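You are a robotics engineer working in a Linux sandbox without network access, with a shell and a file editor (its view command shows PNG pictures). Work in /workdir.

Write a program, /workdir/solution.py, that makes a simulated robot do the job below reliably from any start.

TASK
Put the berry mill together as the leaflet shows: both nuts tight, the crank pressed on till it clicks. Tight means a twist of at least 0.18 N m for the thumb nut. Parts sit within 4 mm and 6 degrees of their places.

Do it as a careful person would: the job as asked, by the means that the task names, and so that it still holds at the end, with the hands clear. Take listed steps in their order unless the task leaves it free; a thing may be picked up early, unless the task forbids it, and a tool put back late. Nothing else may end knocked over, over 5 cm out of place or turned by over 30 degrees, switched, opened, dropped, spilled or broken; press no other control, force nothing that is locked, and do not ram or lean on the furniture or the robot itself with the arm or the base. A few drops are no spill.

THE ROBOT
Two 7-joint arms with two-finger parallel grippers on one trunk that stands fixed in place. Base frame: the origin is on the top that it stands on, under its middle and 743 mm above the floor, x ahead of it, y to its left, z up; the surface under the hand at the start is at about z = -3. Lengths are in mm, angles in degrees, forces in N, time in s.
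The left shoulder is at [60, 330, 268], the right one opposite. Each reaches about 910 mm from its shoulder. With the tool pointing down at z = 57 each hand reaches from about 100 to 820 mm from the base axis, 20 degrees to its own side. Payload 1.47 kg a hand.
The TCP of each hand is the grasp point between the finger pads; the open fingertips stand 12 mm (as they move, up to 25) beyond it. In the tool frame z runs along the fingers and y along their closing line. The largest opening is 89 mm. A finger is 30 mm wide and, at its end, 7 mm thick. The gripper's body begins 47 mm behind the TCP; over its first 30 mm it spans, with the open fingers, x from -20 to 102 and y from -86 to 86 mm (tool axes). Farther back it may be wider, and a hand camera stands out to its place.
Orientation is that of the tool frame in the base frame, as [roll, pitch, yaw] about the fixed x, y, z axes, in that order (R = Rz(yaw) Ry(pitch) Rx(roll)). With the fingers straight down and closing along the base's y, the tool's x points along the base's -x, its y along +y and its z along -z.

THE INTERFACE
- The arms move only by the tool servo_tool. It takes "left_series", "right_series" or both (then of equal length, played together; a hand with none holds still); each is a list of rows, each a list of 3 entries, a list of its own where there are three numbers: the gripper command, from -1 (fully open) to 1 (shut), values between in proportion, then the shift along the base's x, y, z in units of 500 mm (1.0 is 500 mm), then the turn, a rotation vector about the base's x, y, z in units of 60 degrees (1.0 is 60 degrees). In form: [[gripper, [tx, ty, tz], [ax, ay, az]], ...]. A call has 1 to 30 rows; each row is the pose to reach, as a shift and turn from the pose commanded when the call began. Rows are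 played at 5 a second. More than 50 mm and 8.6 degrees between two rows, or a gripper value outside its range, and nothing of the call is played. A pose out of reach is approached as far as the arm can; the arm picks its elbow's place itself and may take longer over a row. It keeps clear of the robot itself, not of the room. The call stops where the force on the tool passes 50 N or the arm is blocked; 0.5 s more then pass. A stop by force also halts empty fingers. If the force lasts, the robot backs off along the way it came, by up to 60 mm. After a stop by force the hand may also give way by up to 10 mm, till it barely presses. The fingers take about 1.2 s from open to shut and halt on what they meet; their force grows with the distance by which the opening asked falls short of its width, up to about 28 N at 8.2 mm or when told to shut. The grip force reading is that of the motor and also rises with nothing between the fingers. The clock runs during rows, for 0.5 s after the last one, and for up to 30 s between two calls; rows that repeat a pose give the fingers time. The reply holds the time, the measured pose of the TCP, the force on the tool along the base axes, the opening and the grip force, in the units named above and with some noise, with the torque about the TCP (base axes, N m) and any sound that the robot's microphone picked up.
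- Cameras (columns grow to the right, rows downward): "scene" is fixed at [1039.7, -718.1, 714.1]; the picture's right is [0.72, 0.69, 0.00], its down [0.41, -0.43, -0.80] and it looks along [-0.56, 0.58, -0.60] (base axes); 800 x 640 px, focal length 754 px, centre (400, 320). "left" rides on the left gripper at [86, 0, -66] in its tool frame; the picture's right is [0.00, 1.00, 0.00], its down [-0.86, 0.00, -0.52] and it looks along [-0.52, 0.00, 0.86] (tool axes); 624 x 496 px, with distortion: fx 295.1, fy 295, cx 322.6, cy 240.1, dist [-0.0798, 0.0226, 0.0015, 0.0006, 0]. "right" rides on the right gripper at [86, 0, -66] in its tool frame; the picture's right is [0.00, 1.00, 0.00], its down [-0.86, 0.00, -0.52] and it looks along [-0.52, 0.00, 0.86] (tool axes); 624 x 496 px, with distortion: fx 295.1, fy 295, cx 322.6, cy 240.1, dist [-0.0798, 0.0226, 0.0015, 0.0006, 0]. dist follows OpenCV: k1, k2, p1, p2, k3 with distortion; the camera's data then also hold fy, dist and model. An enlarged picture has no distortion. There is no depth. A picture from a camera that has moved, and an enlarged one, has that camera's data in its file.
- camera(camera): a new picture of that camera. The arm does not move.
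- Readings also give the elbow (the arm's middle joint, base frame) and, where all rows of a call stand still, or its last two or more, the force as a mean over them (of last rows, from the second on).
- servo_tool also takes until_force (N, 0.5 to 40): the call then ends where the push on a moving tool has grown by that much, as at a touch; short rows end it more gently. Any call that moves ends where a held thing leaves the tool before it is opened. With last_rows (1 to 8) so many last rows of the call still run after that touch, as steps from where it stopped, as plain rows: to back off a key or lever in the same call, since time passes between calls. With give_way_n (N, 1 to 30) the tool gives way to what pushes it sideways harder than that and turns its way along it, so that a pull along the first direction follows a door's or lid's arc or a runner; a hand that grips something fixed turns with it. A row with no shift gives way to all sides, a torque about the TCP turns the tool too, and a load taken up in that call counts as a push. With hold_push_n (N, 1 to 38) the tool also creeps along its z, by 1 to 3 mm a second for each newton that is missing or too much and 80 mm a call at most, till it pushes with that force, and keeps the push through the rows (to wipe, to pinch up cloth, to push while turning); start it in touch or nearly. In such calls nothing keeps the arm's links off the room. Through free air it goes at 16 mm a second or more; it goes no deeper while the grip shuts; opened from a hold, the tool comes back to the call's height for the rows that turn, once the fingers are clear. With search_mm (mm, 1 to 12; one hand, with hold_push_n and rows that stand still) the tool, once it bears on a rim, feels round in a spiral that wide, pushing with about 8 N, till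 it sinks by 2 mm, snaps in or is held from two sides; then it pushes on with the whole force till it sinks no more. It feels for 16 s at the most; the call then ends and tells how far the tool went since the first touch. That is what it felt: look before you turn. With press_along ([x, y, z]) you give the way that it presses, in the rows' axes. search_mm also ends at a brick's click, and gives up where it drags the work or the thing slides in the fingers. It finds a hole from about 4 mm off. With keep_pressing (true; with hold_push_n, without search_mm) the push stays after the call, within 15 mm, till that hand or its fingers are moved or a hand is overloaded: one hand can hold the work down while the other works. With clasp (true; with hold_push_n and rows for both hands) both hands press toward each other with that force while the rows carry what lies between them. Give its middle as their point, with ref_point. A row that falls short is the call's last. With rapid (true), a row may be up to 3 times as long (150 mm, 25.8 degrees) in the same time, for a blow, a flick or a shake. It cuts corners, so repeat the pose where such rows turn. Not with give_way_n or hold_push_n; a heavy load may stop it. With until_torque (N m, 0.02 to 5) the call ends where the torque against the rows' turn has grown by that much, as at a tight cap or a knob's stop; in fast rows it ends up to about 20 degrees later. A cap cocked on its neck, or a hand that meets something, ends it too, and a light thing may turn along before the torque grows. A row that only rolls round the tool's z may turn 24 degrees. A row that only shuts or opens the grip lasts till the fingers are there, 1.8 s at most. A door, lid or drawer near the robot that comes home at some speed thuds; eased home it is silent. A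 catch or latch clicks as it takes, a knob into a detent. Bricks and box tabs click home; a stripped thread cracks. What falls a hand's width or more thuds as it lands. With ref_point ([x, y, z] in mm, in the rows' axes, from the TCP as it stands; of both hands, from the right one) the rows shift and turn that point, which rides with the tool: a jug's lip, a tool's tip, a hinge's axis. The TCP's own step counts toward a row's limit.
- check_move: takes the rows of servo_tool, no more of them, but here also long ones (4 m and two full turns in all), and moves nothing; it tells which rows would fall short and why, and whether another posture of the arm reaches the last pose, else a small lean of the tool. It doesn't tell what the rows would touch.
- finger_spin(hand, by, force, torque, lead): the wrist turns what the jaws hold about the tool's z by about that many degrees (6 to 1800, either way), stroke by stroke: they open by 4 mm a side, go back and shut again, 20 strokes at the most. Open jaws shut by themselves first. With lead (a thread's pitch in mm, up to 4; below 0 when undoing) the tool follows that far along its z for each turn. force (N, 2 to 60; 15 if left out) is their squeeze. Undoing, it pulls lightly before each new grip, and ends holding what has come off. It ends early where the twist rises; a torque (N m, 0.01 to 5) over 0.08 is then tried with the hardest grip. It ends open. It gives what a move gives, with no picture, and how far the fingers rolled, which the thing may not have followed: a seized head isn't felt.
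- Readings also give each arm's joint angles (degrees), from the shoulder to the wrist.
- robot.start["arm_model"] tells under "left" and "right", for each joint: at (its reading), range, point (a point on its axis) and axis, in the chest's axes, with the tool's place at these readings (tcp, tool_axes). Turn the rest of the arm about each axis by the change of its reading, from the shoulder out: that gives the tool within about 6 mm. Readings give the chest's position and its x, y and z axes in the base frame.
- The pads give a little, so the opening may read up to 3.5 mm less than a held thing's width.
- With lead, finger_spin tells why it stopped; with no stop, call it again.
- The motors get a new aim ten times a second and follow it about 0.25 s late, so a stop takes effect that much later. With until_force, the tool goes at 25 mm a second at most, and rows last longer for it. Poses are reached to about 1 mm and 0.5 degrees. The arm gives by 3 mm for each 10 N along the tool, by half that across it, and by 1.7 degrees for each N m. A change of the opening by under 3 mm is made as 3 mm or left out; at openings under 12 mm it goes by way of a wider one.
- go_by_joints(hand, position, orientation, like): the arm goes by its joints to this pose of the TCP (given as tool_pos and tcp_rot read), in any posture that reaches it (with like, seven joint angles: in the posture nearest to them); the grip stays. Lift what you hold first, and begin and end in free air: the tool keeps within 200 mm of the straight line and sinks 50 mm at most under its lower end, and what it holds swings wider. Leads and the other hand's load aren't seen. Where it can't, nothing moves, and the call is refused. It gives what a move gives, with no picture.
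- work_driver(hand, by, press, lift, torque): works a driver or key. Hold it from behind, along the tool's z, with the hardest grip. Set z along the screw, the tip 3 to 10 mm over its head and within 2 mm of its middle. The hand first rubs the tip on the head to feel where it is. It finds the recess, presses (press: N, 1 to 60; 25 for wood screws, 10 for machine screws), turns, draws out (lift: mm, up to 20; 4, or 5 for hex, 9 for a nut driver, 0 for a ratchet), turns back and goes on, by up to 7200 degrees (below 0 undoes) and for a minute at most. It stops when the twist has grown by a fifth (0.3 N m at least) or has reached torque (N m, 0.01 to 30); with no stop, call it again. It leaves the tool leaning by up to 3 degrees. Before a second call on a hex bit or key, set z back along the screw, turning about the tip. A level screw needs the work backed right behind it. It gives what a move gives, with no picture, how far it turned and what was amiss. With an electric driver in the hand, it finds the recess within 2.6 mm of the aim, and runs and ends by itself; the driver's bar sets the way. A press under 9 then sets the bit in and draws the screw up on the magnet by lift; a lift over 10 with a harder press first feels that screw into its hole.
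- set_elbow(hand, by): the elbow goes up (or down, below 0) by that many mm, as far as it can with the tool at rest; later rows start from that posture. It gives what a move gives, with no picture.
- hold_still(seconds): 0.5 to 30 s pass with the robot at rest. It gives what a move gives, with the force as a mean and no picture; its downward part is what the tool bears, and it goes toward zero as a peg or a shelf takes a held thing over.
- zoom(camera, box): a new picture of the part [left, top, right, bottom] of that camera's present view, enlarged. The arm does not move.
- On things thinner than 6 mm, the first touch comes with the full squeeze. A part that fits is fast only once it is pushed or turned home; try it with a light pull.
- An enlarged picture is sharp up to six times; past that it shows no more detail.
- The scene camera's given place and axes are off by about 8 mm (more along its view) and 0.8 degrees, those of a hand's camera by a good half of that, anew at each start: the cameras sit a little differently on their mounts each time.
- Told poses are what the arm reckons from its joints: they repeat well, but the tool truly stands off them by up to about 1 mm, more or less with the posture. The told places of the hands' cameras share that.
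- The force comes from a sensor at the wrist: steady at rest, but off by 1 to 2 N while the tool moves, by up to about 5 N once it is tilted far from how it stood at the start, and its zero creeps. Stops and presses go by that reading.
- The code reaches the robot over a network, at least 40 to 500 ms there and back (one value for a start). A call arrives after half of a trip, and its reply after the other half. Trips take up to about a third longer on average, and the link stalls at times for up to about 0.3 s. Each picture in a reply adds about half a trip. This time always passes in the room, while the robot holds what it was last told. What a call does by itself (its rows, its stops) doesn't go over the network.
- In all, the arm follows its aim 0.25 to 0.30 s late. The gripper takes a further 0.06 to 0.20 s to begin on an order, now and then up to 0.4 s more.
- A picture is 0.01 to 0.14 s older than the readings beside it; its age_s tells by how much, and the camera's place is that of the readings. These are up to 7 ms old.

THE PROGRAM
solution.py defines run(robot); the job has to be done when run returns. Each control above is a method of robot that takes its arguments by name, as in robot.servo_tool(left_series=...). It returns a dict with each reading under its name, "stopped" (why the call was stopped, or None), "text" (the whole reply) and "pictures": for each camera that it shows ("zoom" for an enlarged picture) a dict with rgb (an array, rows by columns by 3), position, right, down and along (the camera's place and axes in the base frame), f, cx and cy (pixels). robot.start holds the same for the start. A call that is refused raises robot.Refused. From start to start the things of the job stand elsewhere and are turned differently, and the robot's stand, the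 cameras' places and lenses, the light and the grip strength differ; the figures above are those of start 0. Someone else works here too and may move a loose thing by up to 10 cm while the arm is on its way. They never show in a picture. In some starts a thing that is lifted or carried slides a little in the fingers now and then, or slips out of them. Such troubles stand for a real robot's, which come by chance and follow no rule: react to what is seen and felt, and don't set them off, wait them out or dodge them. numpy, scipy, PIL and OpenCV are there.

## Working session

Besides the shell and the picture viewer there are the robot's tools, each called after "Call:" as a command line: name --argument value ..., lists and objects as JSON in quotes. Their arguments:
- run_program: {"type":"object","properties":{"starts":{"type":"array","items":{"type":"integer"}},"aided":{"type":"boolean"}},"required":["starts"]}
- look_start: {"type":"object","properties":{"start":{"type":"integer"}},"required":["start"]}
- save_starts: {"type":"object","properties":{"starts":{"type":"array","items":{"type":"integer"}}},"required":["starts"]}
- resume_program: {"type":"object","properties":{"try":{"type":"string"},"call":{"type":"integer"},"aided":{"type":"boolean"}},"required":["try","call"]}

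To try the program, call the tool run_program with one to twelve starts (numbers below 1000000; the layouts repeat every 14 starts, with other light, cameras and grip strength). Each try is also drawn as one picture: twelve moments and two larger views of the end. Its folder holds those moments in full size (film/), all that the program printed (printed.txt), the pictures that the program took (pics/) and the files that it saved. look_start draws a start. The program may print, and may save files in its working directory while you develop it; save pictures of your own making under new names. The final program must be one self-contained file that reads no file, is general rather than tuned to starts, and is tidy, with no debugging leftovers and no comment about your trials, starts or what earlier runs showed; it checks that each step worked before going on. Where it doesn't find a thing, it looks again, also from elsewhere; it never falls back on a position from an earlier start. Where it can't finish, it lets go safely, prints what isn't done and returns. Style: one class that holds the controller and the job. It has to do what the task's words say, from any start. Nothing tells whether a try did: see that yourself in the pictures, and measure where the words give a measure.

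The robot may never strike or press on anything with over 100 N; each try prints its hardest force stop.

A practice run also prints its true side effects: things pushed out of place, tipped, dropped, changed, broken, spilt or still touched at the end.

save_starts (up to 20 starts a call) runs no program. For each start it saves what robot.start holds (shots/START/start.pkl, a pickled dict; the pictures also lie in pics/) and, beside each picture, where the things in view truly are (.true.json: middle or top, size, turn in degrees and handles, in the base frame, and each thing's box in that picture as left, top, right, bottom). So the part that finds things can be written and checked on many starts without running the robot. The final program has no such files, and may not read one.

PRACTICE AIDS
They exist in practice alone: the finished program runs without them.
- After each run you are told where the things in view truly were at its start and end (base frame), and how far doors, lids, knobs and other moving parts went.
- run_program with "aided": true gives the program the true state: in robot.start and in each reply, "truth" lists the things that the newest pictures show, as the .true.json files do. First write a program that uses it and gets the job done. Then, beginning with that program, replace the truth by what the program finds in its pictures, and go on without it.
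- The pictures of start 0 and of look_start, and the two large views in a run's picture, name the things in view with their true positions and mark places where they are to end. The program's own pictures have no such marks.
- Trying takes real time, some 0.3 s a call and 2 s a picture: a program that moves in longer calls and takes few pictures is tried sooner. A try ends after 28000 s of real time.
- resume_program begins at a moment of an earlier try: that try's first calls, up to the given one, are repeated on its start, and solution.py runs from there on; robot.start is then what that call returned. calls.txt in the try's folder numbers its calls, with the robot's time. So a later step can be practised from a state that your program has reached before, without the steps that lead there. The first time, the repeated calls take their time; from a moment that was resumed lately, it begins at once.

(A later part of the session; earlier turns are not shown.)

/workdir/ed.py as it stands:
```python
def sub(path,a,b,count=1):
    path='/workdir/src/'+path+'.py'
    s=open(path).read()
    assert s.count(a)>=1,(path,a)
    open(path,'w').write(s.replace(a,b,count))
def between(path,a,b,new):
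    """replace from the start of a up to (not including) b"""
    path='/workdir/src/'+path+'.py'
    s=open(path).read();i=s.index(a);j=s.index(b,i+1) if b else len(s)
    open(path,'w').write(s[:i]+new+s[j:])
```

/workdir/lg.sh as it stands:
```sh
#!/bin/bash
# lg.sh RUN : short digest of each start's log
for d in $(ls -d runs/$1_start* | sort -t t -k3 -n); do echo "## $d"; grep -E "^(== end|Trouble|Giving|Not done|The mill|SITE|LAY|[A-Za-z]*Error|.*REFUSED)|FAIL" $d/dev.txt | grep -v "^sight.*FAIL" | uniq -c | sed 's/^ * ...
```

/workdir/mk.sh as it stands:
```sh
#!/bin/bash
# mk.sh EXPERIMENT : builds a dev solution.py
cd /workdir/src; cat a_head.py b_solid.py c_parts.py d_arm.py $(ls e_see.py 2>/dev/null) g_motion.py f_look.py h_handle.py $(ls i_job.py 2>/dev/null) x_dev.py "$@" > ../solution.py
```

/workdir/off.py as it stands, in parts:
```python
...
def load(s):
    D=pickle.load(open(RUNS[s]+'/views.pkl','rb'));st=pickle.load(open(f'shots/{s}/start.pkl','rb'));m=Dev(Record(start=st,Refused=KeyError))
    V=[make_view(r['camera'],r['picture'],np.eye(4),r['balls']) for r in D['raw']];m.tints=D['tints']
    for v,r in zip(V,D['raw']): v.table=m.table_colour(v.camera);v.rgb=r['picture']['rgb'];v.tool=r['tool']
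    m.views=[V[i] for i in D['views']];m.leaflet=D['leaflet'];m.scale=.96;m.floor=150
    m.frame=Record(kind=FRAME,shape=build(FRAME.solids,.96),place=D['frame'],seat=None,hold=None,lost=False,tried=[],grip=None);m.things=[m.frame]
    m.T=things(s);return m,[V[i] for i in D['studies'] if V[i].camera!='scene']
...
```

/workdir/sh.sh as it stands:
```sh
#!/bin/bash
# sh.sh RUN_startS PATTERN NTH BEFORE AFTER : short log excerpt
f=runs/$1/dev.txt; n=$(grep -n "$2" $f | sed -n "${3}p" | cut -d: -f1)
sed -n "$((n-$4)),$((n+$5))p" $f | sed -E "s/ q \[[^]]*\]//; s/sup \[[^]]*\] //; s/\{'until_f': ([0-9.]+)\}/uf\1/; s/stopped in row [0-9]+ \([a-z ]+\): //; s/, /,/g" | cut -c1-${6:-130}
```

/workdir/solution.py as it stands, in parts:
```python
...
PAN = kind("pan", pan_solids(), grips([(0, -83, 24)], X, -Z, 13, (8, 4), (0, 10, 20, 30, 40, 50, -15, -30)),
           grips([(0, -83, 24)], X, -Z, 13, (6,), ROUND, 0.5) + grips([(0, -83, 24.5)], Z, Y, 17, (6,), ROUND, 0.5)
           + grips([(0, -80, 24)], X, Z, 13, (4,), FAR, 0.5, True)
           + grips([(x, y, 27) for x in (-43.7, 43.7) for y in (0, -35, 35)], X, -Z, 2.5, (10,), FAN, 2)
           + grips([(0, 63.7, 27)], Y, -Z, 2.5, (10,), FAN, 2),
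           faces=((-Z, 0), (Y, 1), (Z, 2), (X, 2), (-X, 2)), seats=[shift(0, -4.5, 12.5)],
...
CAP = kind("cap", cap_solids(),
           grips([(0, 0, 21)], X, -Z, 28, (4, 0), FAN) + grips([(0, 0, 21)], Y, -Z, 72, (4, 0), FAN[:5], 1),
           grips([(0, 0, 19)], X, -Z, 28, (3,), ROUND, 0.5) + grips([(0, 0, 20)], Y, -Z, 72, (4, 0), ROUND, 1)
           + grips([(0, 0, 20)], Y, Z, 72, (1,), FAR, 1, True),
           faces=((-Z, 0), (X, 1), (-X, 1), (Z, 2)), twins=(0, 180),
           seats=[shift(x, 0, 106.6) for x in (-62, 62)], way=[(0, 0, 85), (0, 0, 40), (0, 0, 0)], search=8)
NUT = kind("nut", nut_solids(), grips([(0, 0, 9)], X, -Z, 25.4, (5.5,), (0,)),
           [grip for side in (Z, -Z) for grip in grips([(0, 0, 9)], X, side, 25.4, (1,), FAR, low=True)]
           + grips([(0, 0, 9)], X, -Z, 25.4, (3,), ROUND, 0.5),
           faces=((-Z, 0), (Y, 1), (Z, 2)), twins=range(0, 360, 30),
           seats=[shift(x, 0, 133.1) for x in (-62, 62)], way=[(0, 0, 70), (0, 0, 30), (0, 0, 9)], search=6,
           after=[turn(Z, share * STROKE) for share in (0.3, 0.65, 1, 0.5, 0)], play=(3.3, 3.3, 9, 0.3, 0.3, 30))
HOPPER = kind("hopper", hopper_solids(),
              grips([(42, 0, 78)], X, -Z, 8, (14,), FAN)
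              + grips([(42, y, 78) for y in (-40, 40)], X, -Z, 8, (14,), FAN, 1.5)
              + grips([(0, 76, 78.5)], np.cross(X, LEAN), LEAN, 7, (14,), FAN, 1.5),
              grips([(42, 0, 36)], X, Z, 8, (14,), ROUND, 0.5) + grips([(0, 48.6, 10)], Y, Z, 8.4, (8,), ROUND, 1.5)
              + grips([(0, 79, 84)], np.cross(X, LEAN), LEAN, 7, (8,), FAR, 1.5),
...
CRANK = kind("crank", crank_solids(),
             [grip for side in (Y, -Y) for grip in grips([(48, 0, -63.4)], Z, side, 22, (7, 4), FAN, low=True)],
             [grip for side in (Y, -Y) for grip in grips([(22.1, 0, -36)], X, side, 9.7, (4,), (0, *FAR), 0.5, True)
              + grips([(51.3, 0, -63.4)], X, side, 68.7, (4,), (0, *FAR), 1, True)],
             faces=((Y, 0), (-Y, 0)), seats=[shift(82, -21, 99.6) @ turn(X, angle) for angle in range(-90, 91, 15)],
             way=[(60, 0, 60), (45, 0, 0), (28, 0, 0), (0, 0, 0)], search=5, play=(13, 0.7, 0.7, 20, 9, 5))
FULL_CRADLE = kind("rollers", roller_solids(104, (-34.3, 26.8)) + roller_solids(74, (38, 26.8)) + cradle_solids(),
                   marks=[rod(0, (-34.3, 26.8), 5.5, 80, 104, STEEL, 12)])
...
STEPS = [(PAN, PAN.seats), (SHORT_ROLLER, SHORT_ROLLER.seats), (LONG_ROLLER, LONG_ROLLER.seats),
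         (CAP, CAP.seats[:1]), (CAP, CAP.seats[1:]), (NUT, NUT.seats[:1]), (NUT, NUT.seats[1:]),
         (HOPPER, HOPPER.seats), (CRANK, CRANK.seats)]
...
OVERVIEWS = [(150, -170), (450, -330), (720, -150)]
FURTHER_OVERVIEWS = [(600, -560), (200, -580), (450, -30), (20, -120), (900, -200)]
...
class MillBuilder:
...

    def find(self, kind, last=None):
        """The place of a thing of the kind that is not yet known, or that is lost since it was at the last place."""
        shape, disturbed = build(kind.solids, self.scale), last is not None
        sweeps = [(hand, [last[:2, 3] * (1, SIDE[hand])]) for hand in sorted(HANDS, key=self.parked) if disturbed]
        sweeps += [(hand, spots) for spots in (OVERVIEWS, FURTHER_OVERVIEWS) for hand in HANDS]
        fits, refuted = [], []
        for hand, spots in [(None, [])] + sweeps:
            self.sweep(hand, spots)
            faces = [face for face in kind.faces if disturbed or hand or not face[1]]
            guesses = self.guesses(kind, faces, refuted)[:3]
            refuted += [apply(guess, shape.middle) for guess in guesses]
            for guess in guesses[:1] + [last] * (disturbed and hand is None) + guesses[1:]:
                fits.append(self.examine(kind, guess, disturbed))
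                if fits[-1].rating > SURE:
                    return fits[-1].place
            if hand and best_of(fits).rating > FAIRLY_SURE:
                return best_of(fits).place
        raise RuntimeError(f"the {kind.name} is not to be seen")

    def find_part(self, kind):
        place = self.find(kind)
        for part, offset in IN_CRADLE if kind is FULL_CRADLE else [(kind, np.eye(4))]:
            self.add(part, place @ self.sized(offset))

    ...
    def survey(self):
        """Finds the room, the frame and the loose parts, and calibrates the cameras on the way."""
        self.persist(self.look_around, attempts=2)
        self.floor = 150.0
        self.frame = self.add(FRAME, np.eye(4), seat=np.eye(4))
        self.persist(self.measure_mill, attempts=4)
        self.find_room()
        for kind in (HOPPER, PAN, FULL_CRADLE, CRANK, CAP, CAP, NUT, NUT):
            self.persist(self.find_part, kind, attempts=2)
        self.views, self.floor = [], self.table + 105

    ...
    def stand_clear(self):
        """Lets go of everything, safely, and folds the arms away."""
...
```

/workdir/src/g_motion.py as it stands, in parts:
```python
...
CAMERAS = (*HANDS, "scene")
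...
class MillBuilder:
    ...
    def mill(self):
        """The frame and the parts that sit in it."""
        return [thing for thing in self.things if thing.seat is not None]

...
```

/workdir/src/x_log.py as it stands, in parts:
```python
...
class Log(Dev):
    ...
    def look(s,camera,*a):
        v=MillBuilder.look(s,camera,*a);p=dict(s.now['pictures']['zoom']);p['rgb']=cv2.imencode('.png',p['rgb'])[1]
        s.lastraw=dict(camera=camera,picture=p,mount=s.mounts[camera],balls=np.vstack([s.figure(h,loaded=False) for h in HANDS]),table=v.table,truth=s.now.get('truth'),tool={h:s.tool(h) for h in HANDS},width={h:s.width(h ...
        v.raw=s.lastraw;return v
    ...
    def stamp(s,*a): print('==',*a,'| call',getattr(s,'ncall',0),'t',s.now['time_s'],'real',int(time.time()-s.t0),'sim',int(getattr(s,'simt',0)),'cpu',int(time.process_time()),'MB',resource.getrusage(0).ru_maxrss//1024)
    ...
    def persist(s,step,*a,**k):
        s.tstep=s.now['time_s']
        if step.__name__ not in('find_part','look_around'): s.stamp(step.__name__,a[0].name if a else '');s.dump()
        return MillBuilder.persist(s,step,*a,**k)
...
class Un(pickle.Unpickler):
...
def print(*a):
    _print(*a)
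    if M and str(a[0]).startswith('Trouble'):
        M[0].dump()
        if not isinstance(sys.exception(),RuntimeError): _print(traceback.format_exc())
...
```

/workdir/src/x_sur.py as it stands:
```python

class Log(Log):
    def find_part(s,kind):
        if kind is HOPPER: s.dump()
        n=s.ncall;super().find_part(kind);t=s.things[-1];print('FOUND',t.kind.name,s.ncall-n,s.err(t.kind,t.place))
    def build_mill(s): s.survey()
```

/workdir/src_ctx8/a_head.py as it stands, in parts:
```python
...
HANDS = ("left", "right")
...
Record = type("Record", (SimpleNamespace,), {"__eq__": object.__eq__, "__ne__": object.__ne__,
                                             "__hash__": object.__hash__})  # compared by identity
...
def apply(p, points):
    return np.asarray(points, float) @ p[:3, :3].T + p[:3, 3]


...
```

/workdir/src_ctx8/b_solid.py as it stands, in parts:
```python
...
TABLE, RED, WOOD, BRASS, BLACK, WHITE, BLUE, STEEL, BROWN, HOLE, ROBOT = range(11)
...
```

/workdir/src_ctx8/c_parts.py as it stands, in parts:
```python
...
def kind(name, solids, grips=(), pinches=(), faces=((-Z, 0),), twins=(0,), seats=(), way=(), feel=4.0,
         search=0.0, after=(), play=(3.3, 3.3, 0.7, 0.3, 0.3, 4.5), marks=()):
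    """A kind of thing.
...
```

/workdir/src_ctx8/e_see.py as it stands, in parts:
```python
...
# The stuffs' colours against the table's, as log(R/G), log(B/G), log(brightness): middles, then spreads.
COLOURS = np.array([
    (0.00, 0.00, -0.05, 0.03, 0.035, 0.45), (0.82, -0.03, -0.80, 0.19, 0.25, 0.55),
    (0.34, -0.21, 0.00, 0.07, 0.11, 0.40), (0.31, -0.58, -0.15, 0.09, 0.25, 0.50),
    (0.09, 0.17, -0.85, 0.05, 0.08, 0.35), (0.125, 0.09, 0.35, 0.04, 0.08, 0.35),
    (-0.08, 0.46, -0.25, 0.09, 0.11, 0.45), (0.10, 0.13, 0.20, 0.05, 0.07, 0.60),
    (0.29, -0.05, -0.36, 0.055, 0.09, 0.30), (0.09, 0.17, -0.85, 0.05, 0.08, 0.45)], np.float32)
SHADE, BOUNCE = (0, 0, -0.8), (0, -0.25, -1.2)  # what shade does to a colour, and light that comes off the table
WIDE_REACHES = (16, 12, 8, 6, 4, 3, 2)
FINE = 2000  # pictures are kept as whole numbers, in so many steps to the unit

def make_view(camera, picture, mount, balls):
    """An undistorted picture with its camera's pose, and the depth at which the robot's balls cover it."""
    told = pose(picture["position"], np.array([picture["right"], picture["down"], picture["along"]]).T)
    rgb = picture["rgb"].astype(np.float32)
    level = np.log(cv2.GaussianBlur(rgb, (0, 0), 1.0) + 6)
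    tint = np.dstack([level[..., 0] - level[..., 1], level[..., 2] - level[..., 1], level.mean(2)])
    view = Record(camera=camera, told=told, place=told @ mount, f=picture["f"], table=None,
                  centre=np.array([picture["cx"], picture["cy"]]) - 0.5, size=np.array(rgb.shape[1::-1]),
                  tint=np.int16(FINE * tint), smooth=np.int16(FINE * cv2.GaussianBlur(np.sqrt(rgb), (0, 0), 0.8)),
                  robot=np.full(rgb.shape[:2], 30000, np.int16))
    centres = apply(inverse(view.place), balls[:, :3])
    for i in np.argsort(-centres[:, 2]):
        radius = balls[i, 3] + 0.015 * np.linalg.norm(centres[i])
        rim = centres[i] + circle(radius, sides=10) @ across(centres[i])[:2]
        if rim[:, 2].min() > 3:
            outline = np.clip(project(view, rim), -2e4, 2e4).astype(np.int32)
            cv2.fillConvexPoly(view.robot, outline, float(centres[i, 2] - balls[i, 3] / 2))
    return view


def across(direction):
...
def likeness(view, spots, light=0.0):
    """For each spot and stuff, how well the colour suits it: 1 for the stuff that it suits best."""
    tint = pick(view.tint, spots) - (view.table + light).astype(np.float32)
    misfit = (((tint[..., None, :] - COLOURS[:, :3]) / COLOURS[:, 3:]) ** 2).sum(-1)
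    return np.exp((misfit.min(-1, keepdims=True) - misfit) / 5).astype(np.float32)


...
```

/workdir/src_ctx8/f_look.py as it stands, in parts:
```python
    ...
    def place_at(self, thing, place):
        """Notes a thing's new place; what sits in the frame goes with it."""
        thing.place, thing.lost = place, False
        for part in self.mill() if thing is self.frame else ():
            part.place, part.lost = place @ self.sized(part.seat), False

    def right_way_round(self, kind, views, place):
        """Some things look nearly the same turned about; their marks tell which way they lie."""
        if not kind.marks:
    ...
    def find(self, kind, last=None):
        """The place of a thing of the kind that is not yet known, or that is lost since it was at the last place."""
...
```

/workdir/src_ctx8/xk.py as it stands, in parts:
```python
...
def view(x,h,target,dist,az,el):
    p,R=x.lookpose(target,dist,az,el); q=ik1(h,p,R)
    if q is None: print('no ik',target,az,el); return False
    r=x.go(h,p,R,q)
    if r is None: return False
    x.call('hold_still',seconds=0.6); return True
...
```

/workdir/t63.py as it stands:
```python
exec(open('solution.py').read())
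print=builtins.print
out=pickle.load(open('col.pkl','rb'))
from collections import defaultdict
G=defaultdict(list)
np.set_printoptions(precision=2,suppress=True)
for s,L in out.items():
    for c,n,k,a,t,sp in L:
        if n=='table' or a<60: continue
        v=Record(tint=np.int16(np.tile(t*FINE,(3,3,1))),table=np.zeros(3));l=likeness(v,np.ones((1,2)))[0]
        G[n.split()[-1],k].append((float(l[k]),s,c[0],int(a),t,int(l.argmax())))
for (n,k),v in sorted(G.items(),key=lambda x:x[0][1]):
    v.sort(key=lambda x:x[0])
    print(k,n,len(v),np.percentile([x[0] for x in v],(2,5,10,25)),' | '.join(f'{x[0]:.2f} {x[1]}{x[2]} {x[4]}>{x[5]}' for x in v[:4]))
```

```bash
cd /workdir && export OMP_NUM_THREADS=1 OPENBLAS_NUM_THREADS=1 && sed -n 1,30p src/a_head.py; python - <<'E'
from ed import *
between('e_see','COLOURS = np.array([','SHADE, BOUNCE','''COLOURS = np.array([
    (0.00, 0.00, -0.05, 0.03, 0.035, 0.45), (0.82, -0.03, -0.80, 0.19, 0.25, 0.55),
    (0.35, -0.22, -0.02, 0.07, 0.13, 0.42), (0.32, -0.60, -0.15, 0.09, 0.26, 0.50),
    (0.09, 0.18, -0.82, 0.05, 0.08, 0.40), (0.125, 0.10, 0.35, 0.04, 0.08, 0.35),
    (-0.07, 0.49, -0.25, 0.09, 0.12, 0.45), (0.10, 0.13, 0.20, 0.05, 0.07, 0.60),
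    (0.29, -0.04, -0.36, 0.055, 0.09, 0.30), (0.09, 0.18, -0.85, 0.05, 0.08, 0.45)], np.float32)
''')
sub('e_see','''    return np.exp((misfit.min(-1, keepdims=True) - misfit) / 5).astype(np.float32)
''','''    suits = np.exp((misfit.min(-1, keepdims=True) - misfit) / 5).astype(np.float32)
    suits[..., WOOD] = np.maximum(suits[..., WOOD], 0.85 * suits[..., BRASS] * (tint[..., 0] > 0.2))
    suits[..., BRASS] = np.maximum(suits[..., BRASS], 0.75 * suits[..., WHITE] * (tint[..., 2] > 0.35))
    return suits
''')
sub('e_see','''how well the colour suits it: 1 for the stuff that it suits best."""''','''how well the colour suits it: 1 for the stuff that it suits best.
    Wood may be as yellow as brass, and brass may glint white."""''')
sub('e_see','''            cv2.fillConvexPoly(view.robot, outline, float(centres[i, 2] - balls[i, 3] / 2))
''','''            cv2.fillConvexPoly(view.robot, outline, float(centres[i, 2] - balls[i, 3] / 2))
    if camera in HANDS:
        view.robot[max(int(view.centre[1] + GRIPPER_EDGE * view.f), 0):] = 0
''')
sub('e_see','''FINE = 2000''','''GRIPPER_EDGE = 0.75  # the slope below a hand camera's axis from which on it sees only the gripper's body
FINE = 2000''')
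sub('f_look','''        for part in self.mill() if thing is self.frame else ():
            part.lost = True
        self.views = [self.look(camera) for camera in CAMERAS]
        place = self.find(thing.kind, last)
''','''        sought = thing.kind
        if thing is self.frame:
            sought = kind("frame", [Record(corners=apply(part.seat, each.corners), stuff=each.stuff, smooth=each.smooth)
                                    for part in self.mill() for each in part.kind.solids])
            for part in self.mill():
                part.lost = True
        self.views = [self.look(camera) for camera in CAMERAS]
        place = self.find(sought, last)
''')
E
./mk.sh x_log.py; python t63.py | cut -c1-100; python t62.py 032_start148 | cut -c1-250 | sed 's/np.float..//g'; ls runs/031_start149/st | sort -n | tr '\n' ' '; grep -n "^== fit crank" runs/031_start149/dev.txt
```

```text
"""Puts the berry mill together: pan, rollers, caps, nuts, hopper, crank.

Lengths are in mm, angles in degrees, forces in N. A pose is a 4x4 matrix.
"""
import contextlib
import itertools
from types import SimpleNamespace

import cv2
import numpy as np
from scipy import ndimage, optimize
from scipy.sparse import csgraph
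from scipy.spatial.transform import Rotation

HANDS = ("left", "right")
X, Y, Z = np.eye(3)
Record = type("Record", (SimpleNamespace,), {"__eq__": object.__eq__, "__ne__": object.__ne__,
                                             "__hash__": object.__hash__})  # compared by identity


# ------------------------------------------------------------------ poses

def pose(position=(0, 0, 0), rotation=np.eye(3)):
    result = np.eye(4)
    result[:3, :3], result[:3, 3] = rotation, position
    return result


def shift(x=0.0, y=0.0, z=0.0):
    return pose((x, y, z))
1 frame 196 [1. 1. 1. 1.] 1.00 0l [ 0.64  0.1  -0.45]>1 | 1.00 0s [ 0.81  0.08 -0.78]>1 | 1.00 1s [ 
1 crank 121 [1. 1. 1. 1.] 1.00 0r [ 0.88 -0.02 -0.78]>1 | 1.00 0s [ 0.8  -0.05 -0.75]>1 | 1.00 1l [ 
2 crank 153 [0.85 0.85 1.   1.  ] 0.77 12l [ 0.31 -0.07 -0.23]>8 | 0.82 180l [ 0.36  0.01 -0.15]>8 |
2 hopper 142 [0.85 0.85 0.85 1.  ] 0.77 156s [ 0.48 -0.04 -0.23]>1 | 0.85 19r [ 0.41 -0.36 -0.46]>3 
2 roller 290 [0.91 0.95 1.   1.  ] 0.85 151s [ 0.33 -0.45  0.22]>3 | 0.85 151s [ 0.34 -0.44  0.15]>3
3 cap 371 [0.86 1.   1.   1.  ] 0.67 8l [0.05 0.   0.56]>7 | 0.70 24s [ 0.32 -0.24  0.01]>2 | 0.75 1
4 nut 76 [0.74 0.89 0.95 0.98] 0.62 191l [0.14 0.25 0.01]>7 | 0.73 13l [ 0.11  0.17 -0.23]>7 | 0.75 
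5 pan 182 [0.83 0.87 0.92 1.  ] 0.76 28l [0.06 0.06 0.23]>7 | 0.78 140l [0.09 0.19 0.24]>7 | 0.81 14
6 pan 24 [1. 1. 1. 1.] 1.00 2l [ 0.03  0.41 -0.24]>6 | 1.00 4r [-0.01  0.41  0.1 ]>6 | 1.00 13r [-0.
7 roller 20 [0.89 0.91 0.92 0.94] 0.87 183s [0.14 0.11 0.34]>5 | 0.91 7l [0.15 0.14 0.33]>5 | 0.92 1
8 frame 197 [0.8  0.95 1.   1.  ] 0.00 15r [ 0.    0.02 -0.04]>0 | 0.00 13l [ 0.    0.   -0.24]>0 | 
8 cradle 125 [0.86 0.98 1.   1.  ] 0.64 151s [ 0.26 -0.23 -0.39]>2 | 0.74 148s [ 0.29 -0.2  -0.46]>2
[ 906. -202.   41.] 275 40.0 [('right', [587.0, -385.0, 393.0], 0.75, [(0.74)]), ('left', [477.0, 10.0, 393.0], 0.83, [(0.79)])]
[273. -89.  41.] 377 40.0 [('left', [572.0, -74.0, 251.0], 0.49, [(0.23)]), ('left', [299.0, 39.0, 397.0], 0.58, [(0.45)])]
[1197.    0.   41.] 30 40.0 [('left', [318.0, -241.0, 244.0], 0.23, []), ('right', [271.0, -304.0, 436.0], 0.43, [(0.28)])]
[-106.  127.   41.] 214 40.0 [('right', [147.0, -12.0, 449.0], 0.29, [(0.04)]), ('left', [319.0, 171.0, 453.0], 0.27, [(0.05)])]
[ 273. -797.   41.] -319 40.0 [('right', [504.0, -106.0, 280.0], 0.38, [(0.16)]), ('left', [506.0, -95.0, 282.0], 0.41, [(0.24)])]
[198.  76.  41.] 363 40.0 [('right', [147.0, -12.0, 449.0], 0.37, [(0.09)]), ('left', [319.0, 171.0, 453.0], 0.44, [(0.16)])]
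101.21132508901019
19.pkl 168.pkl 256.pkl 288.pkl 312.pkl 335.pkl 361.pkl 385.pkl 451.pkl 516.pkl 542.pkl 560.pkl 691.pkl 808.pkl 855.pkl 977.pkl 1080.pkl 544:== fit crank | call 542 t 1215.5 real 1538 sim 1401 cpu 121 MB 458
```

```bash
cd /workdir && export OMP_NUM_THREADS=1 OPENBLAS_NUM_THREADS=1 && python - <<'E'
from ed import *
sub('f_look','''    def find(self, kind, last=None):
        """The place of a thing of the kind that is not yet known, or that is lost since it was at the last place."""''','''    def find(self, kind, last=None, thoroughly=True):
        """The place of a thing of the kind that is not yet known, or that is lost since it was at the last place.
        A thorough search takes new overviews if need be."""''')
sub('f_look','''        sweeps += [(hand, spots) for spots in (OVERVIEWS, FURTHER_OVERVIEWS) for hand in HANDS]''','''        sweeps += [(hand, spots) for spots in (OVERVIEWS, FURTHER_OVERVIEWS) for hand in HANDS if thoroughly]''')
sub('f_look','''    def find_part(self, kind):
        place = self.find(kind)''','''    def find_part(self, kind, thoroughly=True):
        place = self.find(kind, thoroughly=thoroughly)''')
sub('f_look','''        for kind in (HOPPER, PAN, FULL_CRADLE, CRANK, CAP, CAP, NUT, NUT):
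            self.persist(self.find_part, kind, attempts=2)
''','''        missing = [HOPPER, PAN, FULL_CRADLE, CRANK, CAP, CAP, NUT, NUT]
        for kind in list(missing):
            with contextlib.suppress(*self.mishaps):
                self.find_part(kind, thoroughly=False)
                missing.remove(kind)
        for kind in missing:
            self.persist(self.find_part, kind, attempts=2)
''')
E
sed -i 's/def find_part(s,kind):/def find_part(s,kind,**k):/; s/super().find_part(kind)/super().find_part(kind,**k)/' src/x_sur.py
cat > res.sh <<'E'
#!/bin/bash
# res.sh RUN_startS CALL [FIRST_STEP] [LAST_STEP] : dev build that resumes from st/CALL.pkl
cd /workdir; ./mk.sh x_log.py $EXTRA; cat >> solution.py <<F

def run(robot):
    st,pics=Un(open('/workdir/runs/$1/st/$2.pkl','rb')).load()
    m=Log(robot);now=m.now;raws=st.pop('raws',[]);m.__dict__.update(st);m.now=now;robot.start['pictures']=pics;m.t0=time.time();M.append(m);m.lastraw=dict(truth=None);m.tstep=now['time_s']
    try:
        if not m.keep_clear or ${3:-0}<0: m.persist(m.place_frame,attempts=5)
        for kind,seats in STEPS[max(${3:-0},0):${4:-99}]: m.persist(m.fit,kind,seats)
        if ${4:-99}>9: m.persist(m.press_crank,attempts=4);m.stand_clear();print('The mill is put together.')
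    except Exception: print(traceback.format_exc());builtins.print('CRASH')
    m.stamp('end')
F
E
chmod +x res.sh; ./res.sh 031_start149 560 8; sed -n '558,562p' runs/031_start149/calls.txt | cut -c1-100
```

```text
558 1238.4 s zoom
559 1240.5 s servo_tool
560 1240.5 s zoom
561 1242.5 s servo_tool
562 1244.5 s go_by_joints
```

Call:
resume_program --try "031_start149" --call 560 --aided true

```text
start 149: the program ran to its end; ended at 1382 s after 74 calls; force stops 0; side effects: none; picture: runs/036_start149/film.png
truly, at the start (base frame, mm): mill frame middle [157.0, -66.0, 65.0], turned -108.0 degrees; juice pan middle [372.0, -201.0, 15.0], turned 122.0 degrees; long-shafted roller middle [189.0, 137.0, 24.0], turned -164.0 degrees; short-shafted roller middle [251.0, 169.0, 24.0], turned -164.0 degrees; bearing cap middle [337.0, 155.0, 11.0], turned -19.0 degrees; bearing cap middle [429.0, 63.0, 11.0], turned -158.0 degrees; wooden hopper middle [189.0, -540.0, 41.0], turned 178.0 degrees; thumb nut middle [489.0, -35.0, 6.0], turned 18.0 degrees; thumb nut middle [270.0, -113.0, 6.0], turned 98.0 degrees; crank middle [256.0, -379.0, 9.0], turned -74.0 degrees; leaflet middle [620.0, -234.0, 131.0], turned -107.0 degrees; roller cradle middle [216.0, 159.0, 8.0], turned -74.0 degrees
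truly, at the end (base frame, mm): mill frame middle [293.0, -110.0, 65.0], turned -111.0 degrees; juice pan middle [278.0, -105.0, 29.0], turned -111.0 degrees; long-shafted roller middle [271.0, -115.0, 93.0], turned 159.0 degrees; short-shafted roller middle [312.0, -117.0, 93.0], turned -21.0 degrees; bearing cap middle [314.0, -55.0, 112.0], turned -111.0 degrees; bearing cap middle [272.0, -165.0, 112.0], turned 68.0 degrees; wooden hopper middle [293.0, -111.0, 136.0], turned -111.0 degrees; thumb nut middle [272.0, -165.0, 133.0], turned -125.0 degrees; thumb nut middle [315.0, -55.0, 133.0], turned -22.0 degrees; crank middle [232.0, -214.0, 63.0], turned 159.0 degrees
```

```bash
cd /workdir && grep -v "^ \. " runs/036_start149/dev.txt | sed -E "s/sup \[[^]]*\] //; s/, /,/g" | cut -c1-120 | head -30; ./mk.sh x_log.py
```

```text
== fit crank | call 560 t 1240.5 real 0 sim 1427 cpu 1 MB 99
LAY crank [405.  60.   8.] [0. 1. 0.]
begin right cost 0.5 open 26 z [ 0.3   0.02 -0.95]
sight #145 crank ok moved 1.0 0.4 agr [0.97 0.91] err [ 0.1  0.3 -1.3] yaw -0.6 tilt 90
close #146 frame [(0.41,0)] at [ 285.  -121.5   87.2]
examine #147 frame 0.75 at [ 287.5 -114.7   87.1] up [ 0. -0.  1.] bottom -0.3
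begin right cost 1.9 open 47 z [-0.  0. -1.]
neigh #148 [0.95]
sight #149 crank ok moved 0.9 0.5 agr [0.97 1.  ] err [-0.  -0.2 -1.4] yaw -0.1 tilt 90
sight #150 crank ok moved 0.9 0.6 agr [0.96 0.91] err [-0.3  0.1 -1.3] yaw -0.7 tilt 90
sight #151 crank ok moved 0.3 0.1 agr [0.91 0.78] err [-0.2  0.4 -1.4] yaw -0.7 tilt 90
check_hold #152 crank ok moved 1.2 1.2 agr [0.92 0.84] err [-0.3  1.  -2. ] yaw -0.2 tilt 90
begin right cost 1.5 open 26 z [-0.45  0.17 -0.88]
sight #153 frame ok moved 1.7 0.6 agr [0.97 0.18] err [ 0.3  0.6 -1.3] yaw -0.3 tilt 0
check_hold #154 crank ok moved 1.2 2.3 agr [0.91 0.84] err [-0.1  0.8 -2.2] yaw -2.2 tilt 90
sight #155 frame ok moved 0.8 0.5 agr [0.97 0.15] err [ 0.2  1.4 -1.2] yaw 0.2 tilt 0
check_hold #156 crank ok moved 0.3 0.3 agr [0.9  0.84] err [-0.3  0.9 -2.4] yaw -0.6 tilt 88
seatview #157 lost False [ 7.7 -0.3  0.  -0.4  3.7  2.2]
check_seat crank ok off [ 7.7 -0.3  0.  -0.4  3.7  2.2] err [-0.3  0.4 -1. ] yaw -4.0 tilt 96
== press_crank  | call 609 t 1325.5 real 144 sim 1563 cpu 9 MB 238
begin left cost 0.3 open 0 z [-0.    0.01 -1.  ]
begin right cost 0.6 open 0 z [-0.47  0.19 -0.86]
The mill is put together.
== end | call 634 t 1381.8 real 239 sim 1658 cpu 10 MB 238
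```

Call:
run_program --starts '[140,148,151,156,157,180,186,191]' --aided true

```text
start 140: the program ran to its end; ended at 1158 s after 447 calls; force stops 0; side effects: none; picture: runs/037_start140/film.png
truly, at the start (base frame, mm): mill frame middle [406.0, 66.0, 64.0], turned -68.0 degrees; juice pan middle [608.0, -75.0, 14.0], turned 23.0 degrees; long-shafted roller middle [179.0, -104.0, 22.0], turned -105.0 degrees; short-shafted roller middle [183.0, -36.0, 22.0], turned -105.0 degrees; bearing cap middle [406.0, -130.0, 10.0], turned 32.0 degrees; bearing cap middle [146.0, 101.0, 10.0], turned -63.0 degrees; wooden hopper middle [829.0, -193.0, 39.0], turned -172.0 degrees; thumb nut middle [47.0, 247.0, 5.0], turned -119.0 degrees; thumb nut middle [201.0, 201.0, 5.0], turned 113.0 degrees; crank middle [664.0, 87.0, 8.0], turned -1.0 degrees; leaflet middle [367.0, 331.0, 130.0], turned -4.0 degrees; roller cradle middle [174.0, -70.0, 7.0], turned -15.0 degrees
truly, at the end (base frame, mm): mill frame middle [404.0, 66.0, 64.0], turned -68.0 degrees; juice pan middle [387.0, 59.0, 28.0], turned -68.0 degrees; long-shafted roller middle [390.0, 47.0, 91.0], turned -158.0 degrees; short-shafted roller middle [422.0, 73.0, 91.0], turned 22.0 degrees; bearing cap middle [382.0, 120.0, 110.0], turned 112.0 degrees; bearing cap middle [426.0, 11.0, 110.0], turned -68.0 degrees; wooden hopper middle [404.0, 66.0, 133.0], turned -68.0 degrees; thumb nut middle [426.0, 12.0, 131.0], turned 25.0 degrees; crank middle [430.0, -50.0, 61.0], turned 24.0 degrees

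start 148: the program ran to its end; ended at 929 s after 426 calls; force stops 0; side effects: none; picture: runs/037_start148/film.png
truly, at the start (base frame, mm): mill frame middle [491.0, -247.0, 66.0], turned 8.0 degrees; juice pan middle [603.0, -43.0, 15.0], turned 129.0 degrees; long-shafted roller middle [277.0, -122.0, 24.0], turned -84.0 degrees; short-shafted roller middle [255.0, -56.0, 24.0], turned -84.0 degrees; bearing cap middle [412.0, -42.0, 12.0], turned -56.0 degrees; bearing cap middle [189.0, 75.0, 12.0], turned 18.0 degrees; wooden hopper middle [912.0, -210.0, 41.0], turned -112.0 degrees; thumb nut middle [329.0, -276.0, 6.0], turned -137.0 degrees; thumb nut middle [540.0, 95.0, 6.0], turned 21.0 degrees; crank middle [851.0, -69.0, 9.0], turned -6.0 degrees; roller cradle middle [259.0, -91.0, 8.0], turned 6.0 degrees; leaflet middle [613.0, 232.0, 127.0], turned -7.0 degrees
truly, at the end (base frame, mm): mill frame middle [486.0, -249.0, 66.0], turned 7.0 degrees; juice pan middle [488.0, -266.0, 29.0], turned 7.0 degrees; long-shafted roller middle [500.0, -267.0, 93.0], turned -83.0 degrees; short-shafted roller middle [484.0, -230.0, 93.0], turned -83.0 degrees; bearing cap middle [428.0, -256.0, 113.0], turned 7.0 degrees; bearing cap middle [545.0, -242.0, 113.0], turned -173.0 degrees; wooden hopper middle [486.0, -249.0, 136.0], turned -173.0 degrees; thumb nut middle [544.0, -242.0, 133.0], turned -124.0 degrees; thumb nut middle [428.0, -256.0, 133.0], turned -170.0 degrees; crank middle [606.0, -254.0, 63.0], turned -88.0 degrees

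start 151: the program ran to its end; ended at 1094 s after 452 calls; force stops 0; side effects: none; picture: runs/037_start151/film.png
truly, at the start (base frame, mm): mill frame middle [522.0, -68.0, 65.0], turned 170.0 degrees; juice pan middle [556.0, -292.0, 16.0], turned 22.0 degrees; long-shafted roller middle [220.0, -71.0, 25.0], turned -101.0 degrees; short-shafted roller middle [219.0, -3.0, 25.0], turned -101.0 degrees; bearing cap middle [129.0, 129.0, 12.0], turned 151.0 degrees; bearing cap middle [260.0, 133.0, 12.0], turned 110.0 degrees; wooden hopper middle [845.0, -254.0, 41.0], turned 143.0 degrees; thumb nut middle [506.0, 92.0, 7.0], turned -141.0 degrees; thumb nut middle [309.0, -235.0, 7.0], turned -121.0 degrees; crank middle [730.0, -113.0, 10.0], turned 17.0 degrees; leaflet middle [536.0, 246.0, 130.0], turned -21.0 degrees; roller cradle middle [213.0, -38.0, 9.0], turned -11.0 degrees
truly, at the end (base frame, mm): mill frame middle [522.0, -68.0, 65.0], turned 170.0 degrees; juice pan middle [525.0, -52.0, 30.0], turned 170.0 degrees; long-shafted roller middle [514.0, -47.0, 92.0], turned 80.0 degrees; short-shafted roller middle [518.0, -87.0, 92.0], turned -100.0 degrees; bearing cap middle [467.0, -58.0, 111.0], turned 170.0 degrees; bearing cap middle [579.0, -79.0, 111.0], turned 170.0 degrees; wooden hopper middle [523.0, -68.0, 134.0], turned 170.0 degrees; thumb nut middle [579.0, -78.0, 131.0], turned -152.0 degrees; thumb nut middle [466.0, -58.0, 131.0], turned -114.0 degrees; crank middle [412.0, -29.0, 63.0], turned 79.0 degrees

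start 156: the program ran to its end; ended at 1339 s after 563 calls; force stops 0; side effects: none; picture: runs/037_start156/film.png
truly, at the start (base frame, mm): mill frame middle [482.0, -92.0, 63.0], turned 94.0 degrees; juice pan middle [342.0, 125.0, 10.0], turned -15.0 degrees; long-shafted roller middle [755.0, 61.0, 19.0], turned 53.0 degrees; short-shafted roller middle [723.0, -5.0, 19.0], turned 53.0 degrees; bearing cap middle [668.0, -223.0, 6.0], turned 8.0 degrees; bearing cap middle [749.0, -131.0, 6.0], turned 136.0 degrees; wooden hopper middle [136.0, 7.0, 37.0], turned 175.0 degrees; thumb nut middle [650.0, -309.0, 1.0], turned 115.0 degrees; thumb nut middle [676.0, -134.0, 1.0], turned 77.0 degrees; crank middle [270.0, -92.0, 4.0], turned 169.0 degrees; leaflet middle [535.0, -443.0, 118.0], turned 175.0 degrees; roller cradle middle [746.0, 25.0, 3.0], turned 143.0 degrees
truly, at the end (base frame, mm): mill frame middle [483.0, -93.0, 63.0], turned 94.0 degrees; juice pan middle [501.0, -91.0, 25.0], turned 94.0 degrees; long-shafted roller middle [503.0, -78.0, 92.0], turned 4.0 degrees; short-shafted roller middle [462.0, -94.0, 92.0], turned 4.0 degrees; bearing cap middle [479.0, -32.0, 112.0], turned 94.0 degrees; bearing cap middle [487.0, -154.0, 112.0], turned 94.0 degrees; wooden hopper middle [483.0, -94.0, 137.0], turned 94.0 degrees; thumb nut middle [488.0, -154.0, 134.0], turned -66.0 degrees; thumb nut middle [479.0, -31.0, 134.0], turned -113.0 degrees; crank middle [494.0, 33.0, 60.0], turned -174.0 degrees

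start 157: the program ran to its end; ended at 932 s after 432 calls; force stops 0; side effects: none; picture: runs/037_start157/film.png
truly, at the start (base frame, mm): mill frame middle [427.0, 68.0, 59.0], turned 50.0 degrees; juice pan middle [138.0, 161.0, 9.0], turned 24.0 degrees; long-shafted roller middle [545.0, 431.0, 18.0], turned 154.0 degrees; short-shafted roller middle [612.0, 414.0, 18.0], turned 154.0 degrees; bearing cap middle [553.0, 212.0, 5.0], turned 30.0 degrees; bearing cap middle [313.0, 350.0, 5.0], turned -37.0 degrees; wooden hopper middle [95.0, -130.0, 35.0], turned -169.0 degrees; thumb nut middle [571.0, 563.0, 0.0], turned -45.0 degrees; thumb nut middle [689.0, 211.0, 0.0], turned -51.0 degrees; crank middle [229.0, -34.0, 3.0], turned -125.0 degrees; roller cradle middle [580.0, 430.0, 2.0], turned -116.0 degrees; leaflet middle [725.0, 39.0, 118.0], turned -134.0 degrees
truly, at the end (base frame, mm): mill frame middle [338.0, 106.0, 59.0], turned 41.0 degrees; juice pan middle [348.0, 93.0, 23.0], turned 41.0 degrees; long-shafted roller middle [361.0, 99.0, 87.0], turned -49.0 degrees; short-shafted roller middle [325.0, 121.0, 87.0], turned 131.0 degrees; bearing cap middle [294.0, 68.0, 106.0], turned 41.0 degrees; bearing cap middle [383.0, 143.0, 106.0], turned -139.0 degrees; wooden hopper middle [337.0, 106.0, 129.0], turned -139.0 degrees; thumb nut middle [294.0, 68.0, 127.0], turned -56.0 degrees; thumb nut middle [383.0, 144.0, 127.0], turned 6.0 degrees; crank middle [441.0, 168.0, 56.0], turned -53.0 degrees

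start 180: the program ran to its end; ended at 1202 s after 507 calls; force stops 0; side effects: none; picture: runs/037_start180/film.png
truly, at the start (base frame, mm): mill frame middle [355.0, -199.0, 62.0], turned -85.0 degrees; juice pan middle [469.0, -398.0, 12.0], turned -15.0 degrees; long-shafted roller middle [122.0, -81.0, 21.0], turned -158.0 degrees; short-shafted roller middle [180.0, -41.0, 21.0], turned -158.0 degrees; bearing cap middle [23.0, 148.0, 8.0], turned -62.0 degrees; bearing cap middle [320.0, 16.0, 8.0], turned -128.0 degrees; wooden hopper middle [604.0, -566.0, 38.0], turned -135.0 degrees; thumb nut middle [276.0, 97.0, 3.0], turned -115.0 degrees; thumb nut middle [363.0, 49.0, 3.0], turned 78.0 degrees; crank middle [693.0, -87.0, 5.0], turned -60.0 degrees; leaflet middle [505.0, 165.0, 128.0], turned -39.0 degrees; roller cradle middle [147.0, -55.0, 5.0], turned -68.0 degrees
truly, at the end (base frame, mm): mill frame middle [444.0, -197.0, 62.0], turned -82.0 degrees; juice pan middle [426.0, -200.0, 26.0], turned -83.0 degrees; long-shafted roller middle [426.0, -212.0, 90.0], turned -172.0 degrees; short-shafted roller middle [463.0, -196.0, 90.0], turned -172.0 degrees; bearing cap middle [451.0, -256.0, 109.0], turned -82.0 degrees; bearing cap middle [436.0, -139.0, 109.0], turned -82.0 degrees; wooden hopper middle [444.0, -197.0, 133.0], turned -82.0 degrees; thumb nut middle [451.0, -255.0, 130.0], turned 169.0 degrees; thumb nut middle [436.0, -139.0, 130.0], turned 42.0 degrees; crank middle [440.0, -317.0, 59.0], turned -173.0 degrees

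start 186: the program ran to its end; ended at 1159 s after 534 calls; force stops 0; side effects: none; picture: runs/037_start186/film.png
truly, at the start (base frame, mm): mill frame middle [390.0, -177.0, 69.0], turned 30.0 degrees; juice pan middle [418.0, -416.0, 16.0], turned -27.0 degrees; long-shafted roller middle [140.0, -88.0, 25.0], turned -114.0 degrees; short-shafted roller middle [155.0, -17.0, 25.0], turned -114.0 degrees; bearing cap middle [317.0, 168.0, 13.0], turned -113.0 degrees; bearing cap middle [271.0, -2.0, 13.0], turned 38.0 degrees; wooden hopper middle [565.0, -656.0, 43.0], turned -133.0 degrees; thumb nut middle [292.0, 54.0, 7.0], turned -59.0 degrees; thumb nut middle [218.0, 144.0, 7.0], turned -16.0 degrees; crank middle [511.0, -287.0, 10.0], turned -54.0 degrees; leaflet middle [648.0, -6.0, 129.0], turned -45.0 degrees; roller cradle middle [140.0, -51.0, 9.0], turned -24.0 degrees
truly, at the end (base frame, mm): mill frame middle [388.0, -177.0, 69.0], turned 31.0 degrees; juice pan middle [397.0, -192.0, 31.0], turned 31.0 degrees; long-shafted roller middle [410.0, -188.0, 97.0], turned -60.0 degrees; short-shafted roller middle [378.0, -159.0, 97.0], turned 121.0 degrees; bearing cap middle [441.0, -146.0, 117.0], turned -149.0 degrees; bearing cap middle [337.0, -207.0, 117.0], turned 31.0 degrees; wooden hopper middle [389.0, -176.0, 141.0], turned -150.0 degrees; thumb nut middle [441.0, -146.0, 138.0], turned -82.0 degrees; thumb nut middle [336.0, -208.0, 138.0], turned 41.0 degrees; crank middle [505.0, -133.0, 66.0], turned -61.0 degrees

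start 191: the program ran to its end; ended at 1452 s after 625 calls; force stops 0; side effects: none; picture: runs/037_start191/film.png
truly, at the start (base frame, mm): mill frame middle [157.0, -66.0, 65.0], turned -108.0 degrees; juice pan middle [372.0, -201.0, 15.0], turned 122.0 degrees; long-shafted roller middle [189.0, 137.0, 24.0], turned -164.0 degrees; short-shafted roller middle [251.0, 169.0, 24.0], turned -164.0 degrees; bearing cap middle [337.0, 155.0, 11.0], turned -19.0 degrees; bearing cap middle [429.0, 63.0, 11.0], turned -158.0 degrees; wooden hopper middle [189.0, -540.0, 41.0], turned 178.0 degrees; thumb nut middle [489.0, -35.0, 6.0], turned 18.0 degrees; thumb nut middle [270.0, -113.0, 6.0], turned 98.0 degrees; crank middle [256.0, -379.0, 9.0], turned -74.0 degrees; leaflet middle [620.0, -234.0, 131.0], turned -107.0 degrees; roller cradle middle [216.0, 159.0, 8.0], turned -74.0 degrees
truly, at the end (base frame, mm): mill frame middle [280.0, -102.0, 65.0], turned -118.0 degrees; juice pan middle [266.0, -94.0, 29.0], turned -118.0 degrees; long-shafted roller middle [257.0, -103.0, 93.0], turned -28.0 degrees; short-shafted roller middle [298.0, -112.0, 93.0], turned 152.0 degrees; bearing cap middle [309.0, -50.0, 112.0], turned -119.0 degrees; bearing cap middle [253.0, -153.0, 112.0], turned 62.0 degrees; wooden hopper middle [280.0, -102.0, 136.0], turned -118.0 degrees; thumb nut middle [253.0, -154.0, 133.0], turned -127.0 degrees; thumb nut middle [308.0, -50.0, 133.0], turned -44.0 degrees; crank middle [206.0, -197.0, 62.0], turned 146.0 degrees
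```

```bash
cd /workdir; sed -i 's/(== end|Trouble|Giving|Not done|The mill|SITE|LAY|/(Trouble|Giving|Not done|The mill|LAY|/' lg.sh; ./lg.sh 037 110 | head -70
```

```text
## runs/037_start140
SHORT FAIL right [18.7  0.7] [ 45. 240.  50.]
SHORT FAIL right [119.6   0.7] [ 33. 181. 134.]
LAY nut [220.  90.  -3.] [0. 0. 1.]
The mill is put together.
## runs/037_start148
LAY crank [465.  46.   9.] [0. 1. 0.]
The mill is put together.
## runs/037_start151
LAY crank [754.   4.  10.] [0. 1. 0.]
The mill is put together.
## runs/037_start156
LAY long roller [497. 238.  10.] [0. 0. 1.]
Trouble: the cap has slipped out of the fingers.
Trouble: the open fingers do not get round the cap.
LAY cap [400. 135.  -8.] [0. 0. 1.]
Trouble: the cap has slipped out of the fingers.
LAY cap [524. 187.   6.] [-1.  0.  0.]
LAY cap [490. 180.  -8.] [0. 0. 1.]
SHORT FAIL left [14.   0.9] [492.  54. 107.]
The mill is put together.
## runs/037_start157
The mill is put together.
## runs/037_start180
Trouble: the pan is not where it was.
LAY pan [ 265. -417.   -5.] [0. 0. 1.]
The mill is put together.
## runs/037_start186
Trouble: the pan does not go into its seat.
LAY pan [ 664. -416.   -2.] [0. 0. 1.]
Trouble: the nut has slipped out of the fingers.
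LAY nut [355.   0.  -2.] [0. 0. 1.]
SHORT FAIL left [20.   2.2] [ 522. -123.  112.]
The mill is put together.
## runs/037_start191
LAY pan [569. 186.  -2.] [0. 0. 1.]
LAY nut [ 445. -135.   -2.] [0. 0. 1.]
Trouble: the long roller has slipped out of the fingers.
LAY long roller [521. 225.  15.] [0. 0. 1.]
Trouble: the long roller has slipped out of the fingers.
Trouble: the cap has slipped out of the fingers.
check_hold #107 cap FAIL the cap lies askew in the fingers moved 0.0 0.0 sup [0.21, 0.23, 0.21, 0.28, 0.27, 0.
Trouble: the cap lies askew in the fingers.
LAY cap [400.  90.  -2.] [0. 0. 1.]
The mill is put together.
```

```bash
cd /workdir && ls runs/037_start191 runs/037_start191/film | tr '\n' ' '; grep -h "^check_seat" runs/037_start*/dev.txt | sed -E "s/sup \[[^]]*\] //; s/, /,/g; s/ +/ /g" | grep crank | cut -c1-130;  ./sh.sh 037_start191 "The mill" 1 16 0 150 | head -14
```

```text
runs/037_start191: calls.txt chk dev.txt film film.png pics printed.txt solution.py st  runs/037_start191/film: 00_0s.png 01_45s.png 02_98s.png 03_147s.png 04_231s.png 05_327s.png 06_510s.png 07_701s.png 08_868s.png 09_1026s.png 10_1284s.png 11_1452s.png check_seat crank ok off [ 6.7 -0.6 0.1 0.4 2.3 2.7] err [0.4 1.7 2.4] yaw 3.6 tilt 97
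check_seat crank ok off [ 7.6 -0.2 0. 0.4 3.7 1.9] err [-0.8 0.1 0.6] yaw 2.7 tilt 96
check_seat crank ok off [ 5.5 -0.5 -0.8 -1.8 1.6 1. ] err [ 2.4 -1.3 3. ] yaw -12.2 tilt 97
check_seat crank ok off [ 7.5 -0.3 0. 1. 3.1 1.6] err [-0.2 -0.4 -0.3] yaw 8.0 tilt 96
check_seat crank ok off [ 6.6 -0.7 -0. 1.3 2. 1.7] err [-1.9 -0.9 2.1] yaw 10.4 tilt 97
check_seat crank ok off [ 5.9 -0.3 -0.1 0.8 4.8 0.3] err [-0.1 1.6 0.4] yaw -4.6 tilt 95
check_seat crank ok off [ 6.1 -0.9 0.3 -0. 1.3 2.7] err [-2.3 -0.7 1.8] yaw -1.0 tilt 96
check_seat crank ok off [ 7.2 -0.1 0.2 2. 3.8 0.5] err [0.3 0.2 0.7] yaw 5.4 tilt 95
 . 610 servo   l [313.1,1.5,153.7] F [-0.3,0.2,0.2] w 0.0  
 . 611 servo uf5  l [312.9,1.6,108.8] F [-0.3,0.4,0.3] w 0.0  
 . 612 servo uf3.0 STOP l [305.1,-12.8,109.0] F [-0.1,0.9,-0.3] w 0.0  ['touch']
 . 613 servo uf3.0 STOP l [305.2,-12.9,109.2] F [0.0,0.8,0.5] w 0.0  ['touch']
 . 614 servo   r [235.3,-235.1,135.6] F [-0.3,-0.2,-0.1] w 0.0  
 . 615 servo uf5  r [207.0,-220.5,104.5] F [-0.7,-0.2,-0.3] w 0.0  
 . 616 servo uf3.0 STOP r [216.8,-202.6,103.9] F [-1.3,-1.7,-0.1] w 0.0  ['touch']
 . 617 servo uf3.0 STOP r [216.8,-202.6,103.9] F [-0.9,-1.1,0.1] w 0.0  ['touch']
 . 618 servo {'hold_pu': 8,'press_a': [0.5,0.9,-0.0]}  r [216.8,-202.3,104.0] F [-2.9,-7.4,1.2] w 0.0  
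 . 619 servo {'hold_pu': 14,'press_a': [0.5,0.9,-0.0]}  r [217.4,-201.2,104.3] F [-4.0,-11.9,3.1] w 0.0  ['heard: snap']
 . 620 servo   r [208.1,-218.2,104.1] F [-0.5,-0.1,-0.3] w 0.0  
 . 621 servo   r [264.0,-250.6,166.7] F [-0.5,-0.2,-0.4] w 0.0  
 . 622 servo   l [312.5,0.2,198.8] F [-0.4,0.4,0.1] w 0.0  
 . 623 go_by   l [381.9,381.1,249.9] F [-0.6,0.1,0.2] w 0.0  
```

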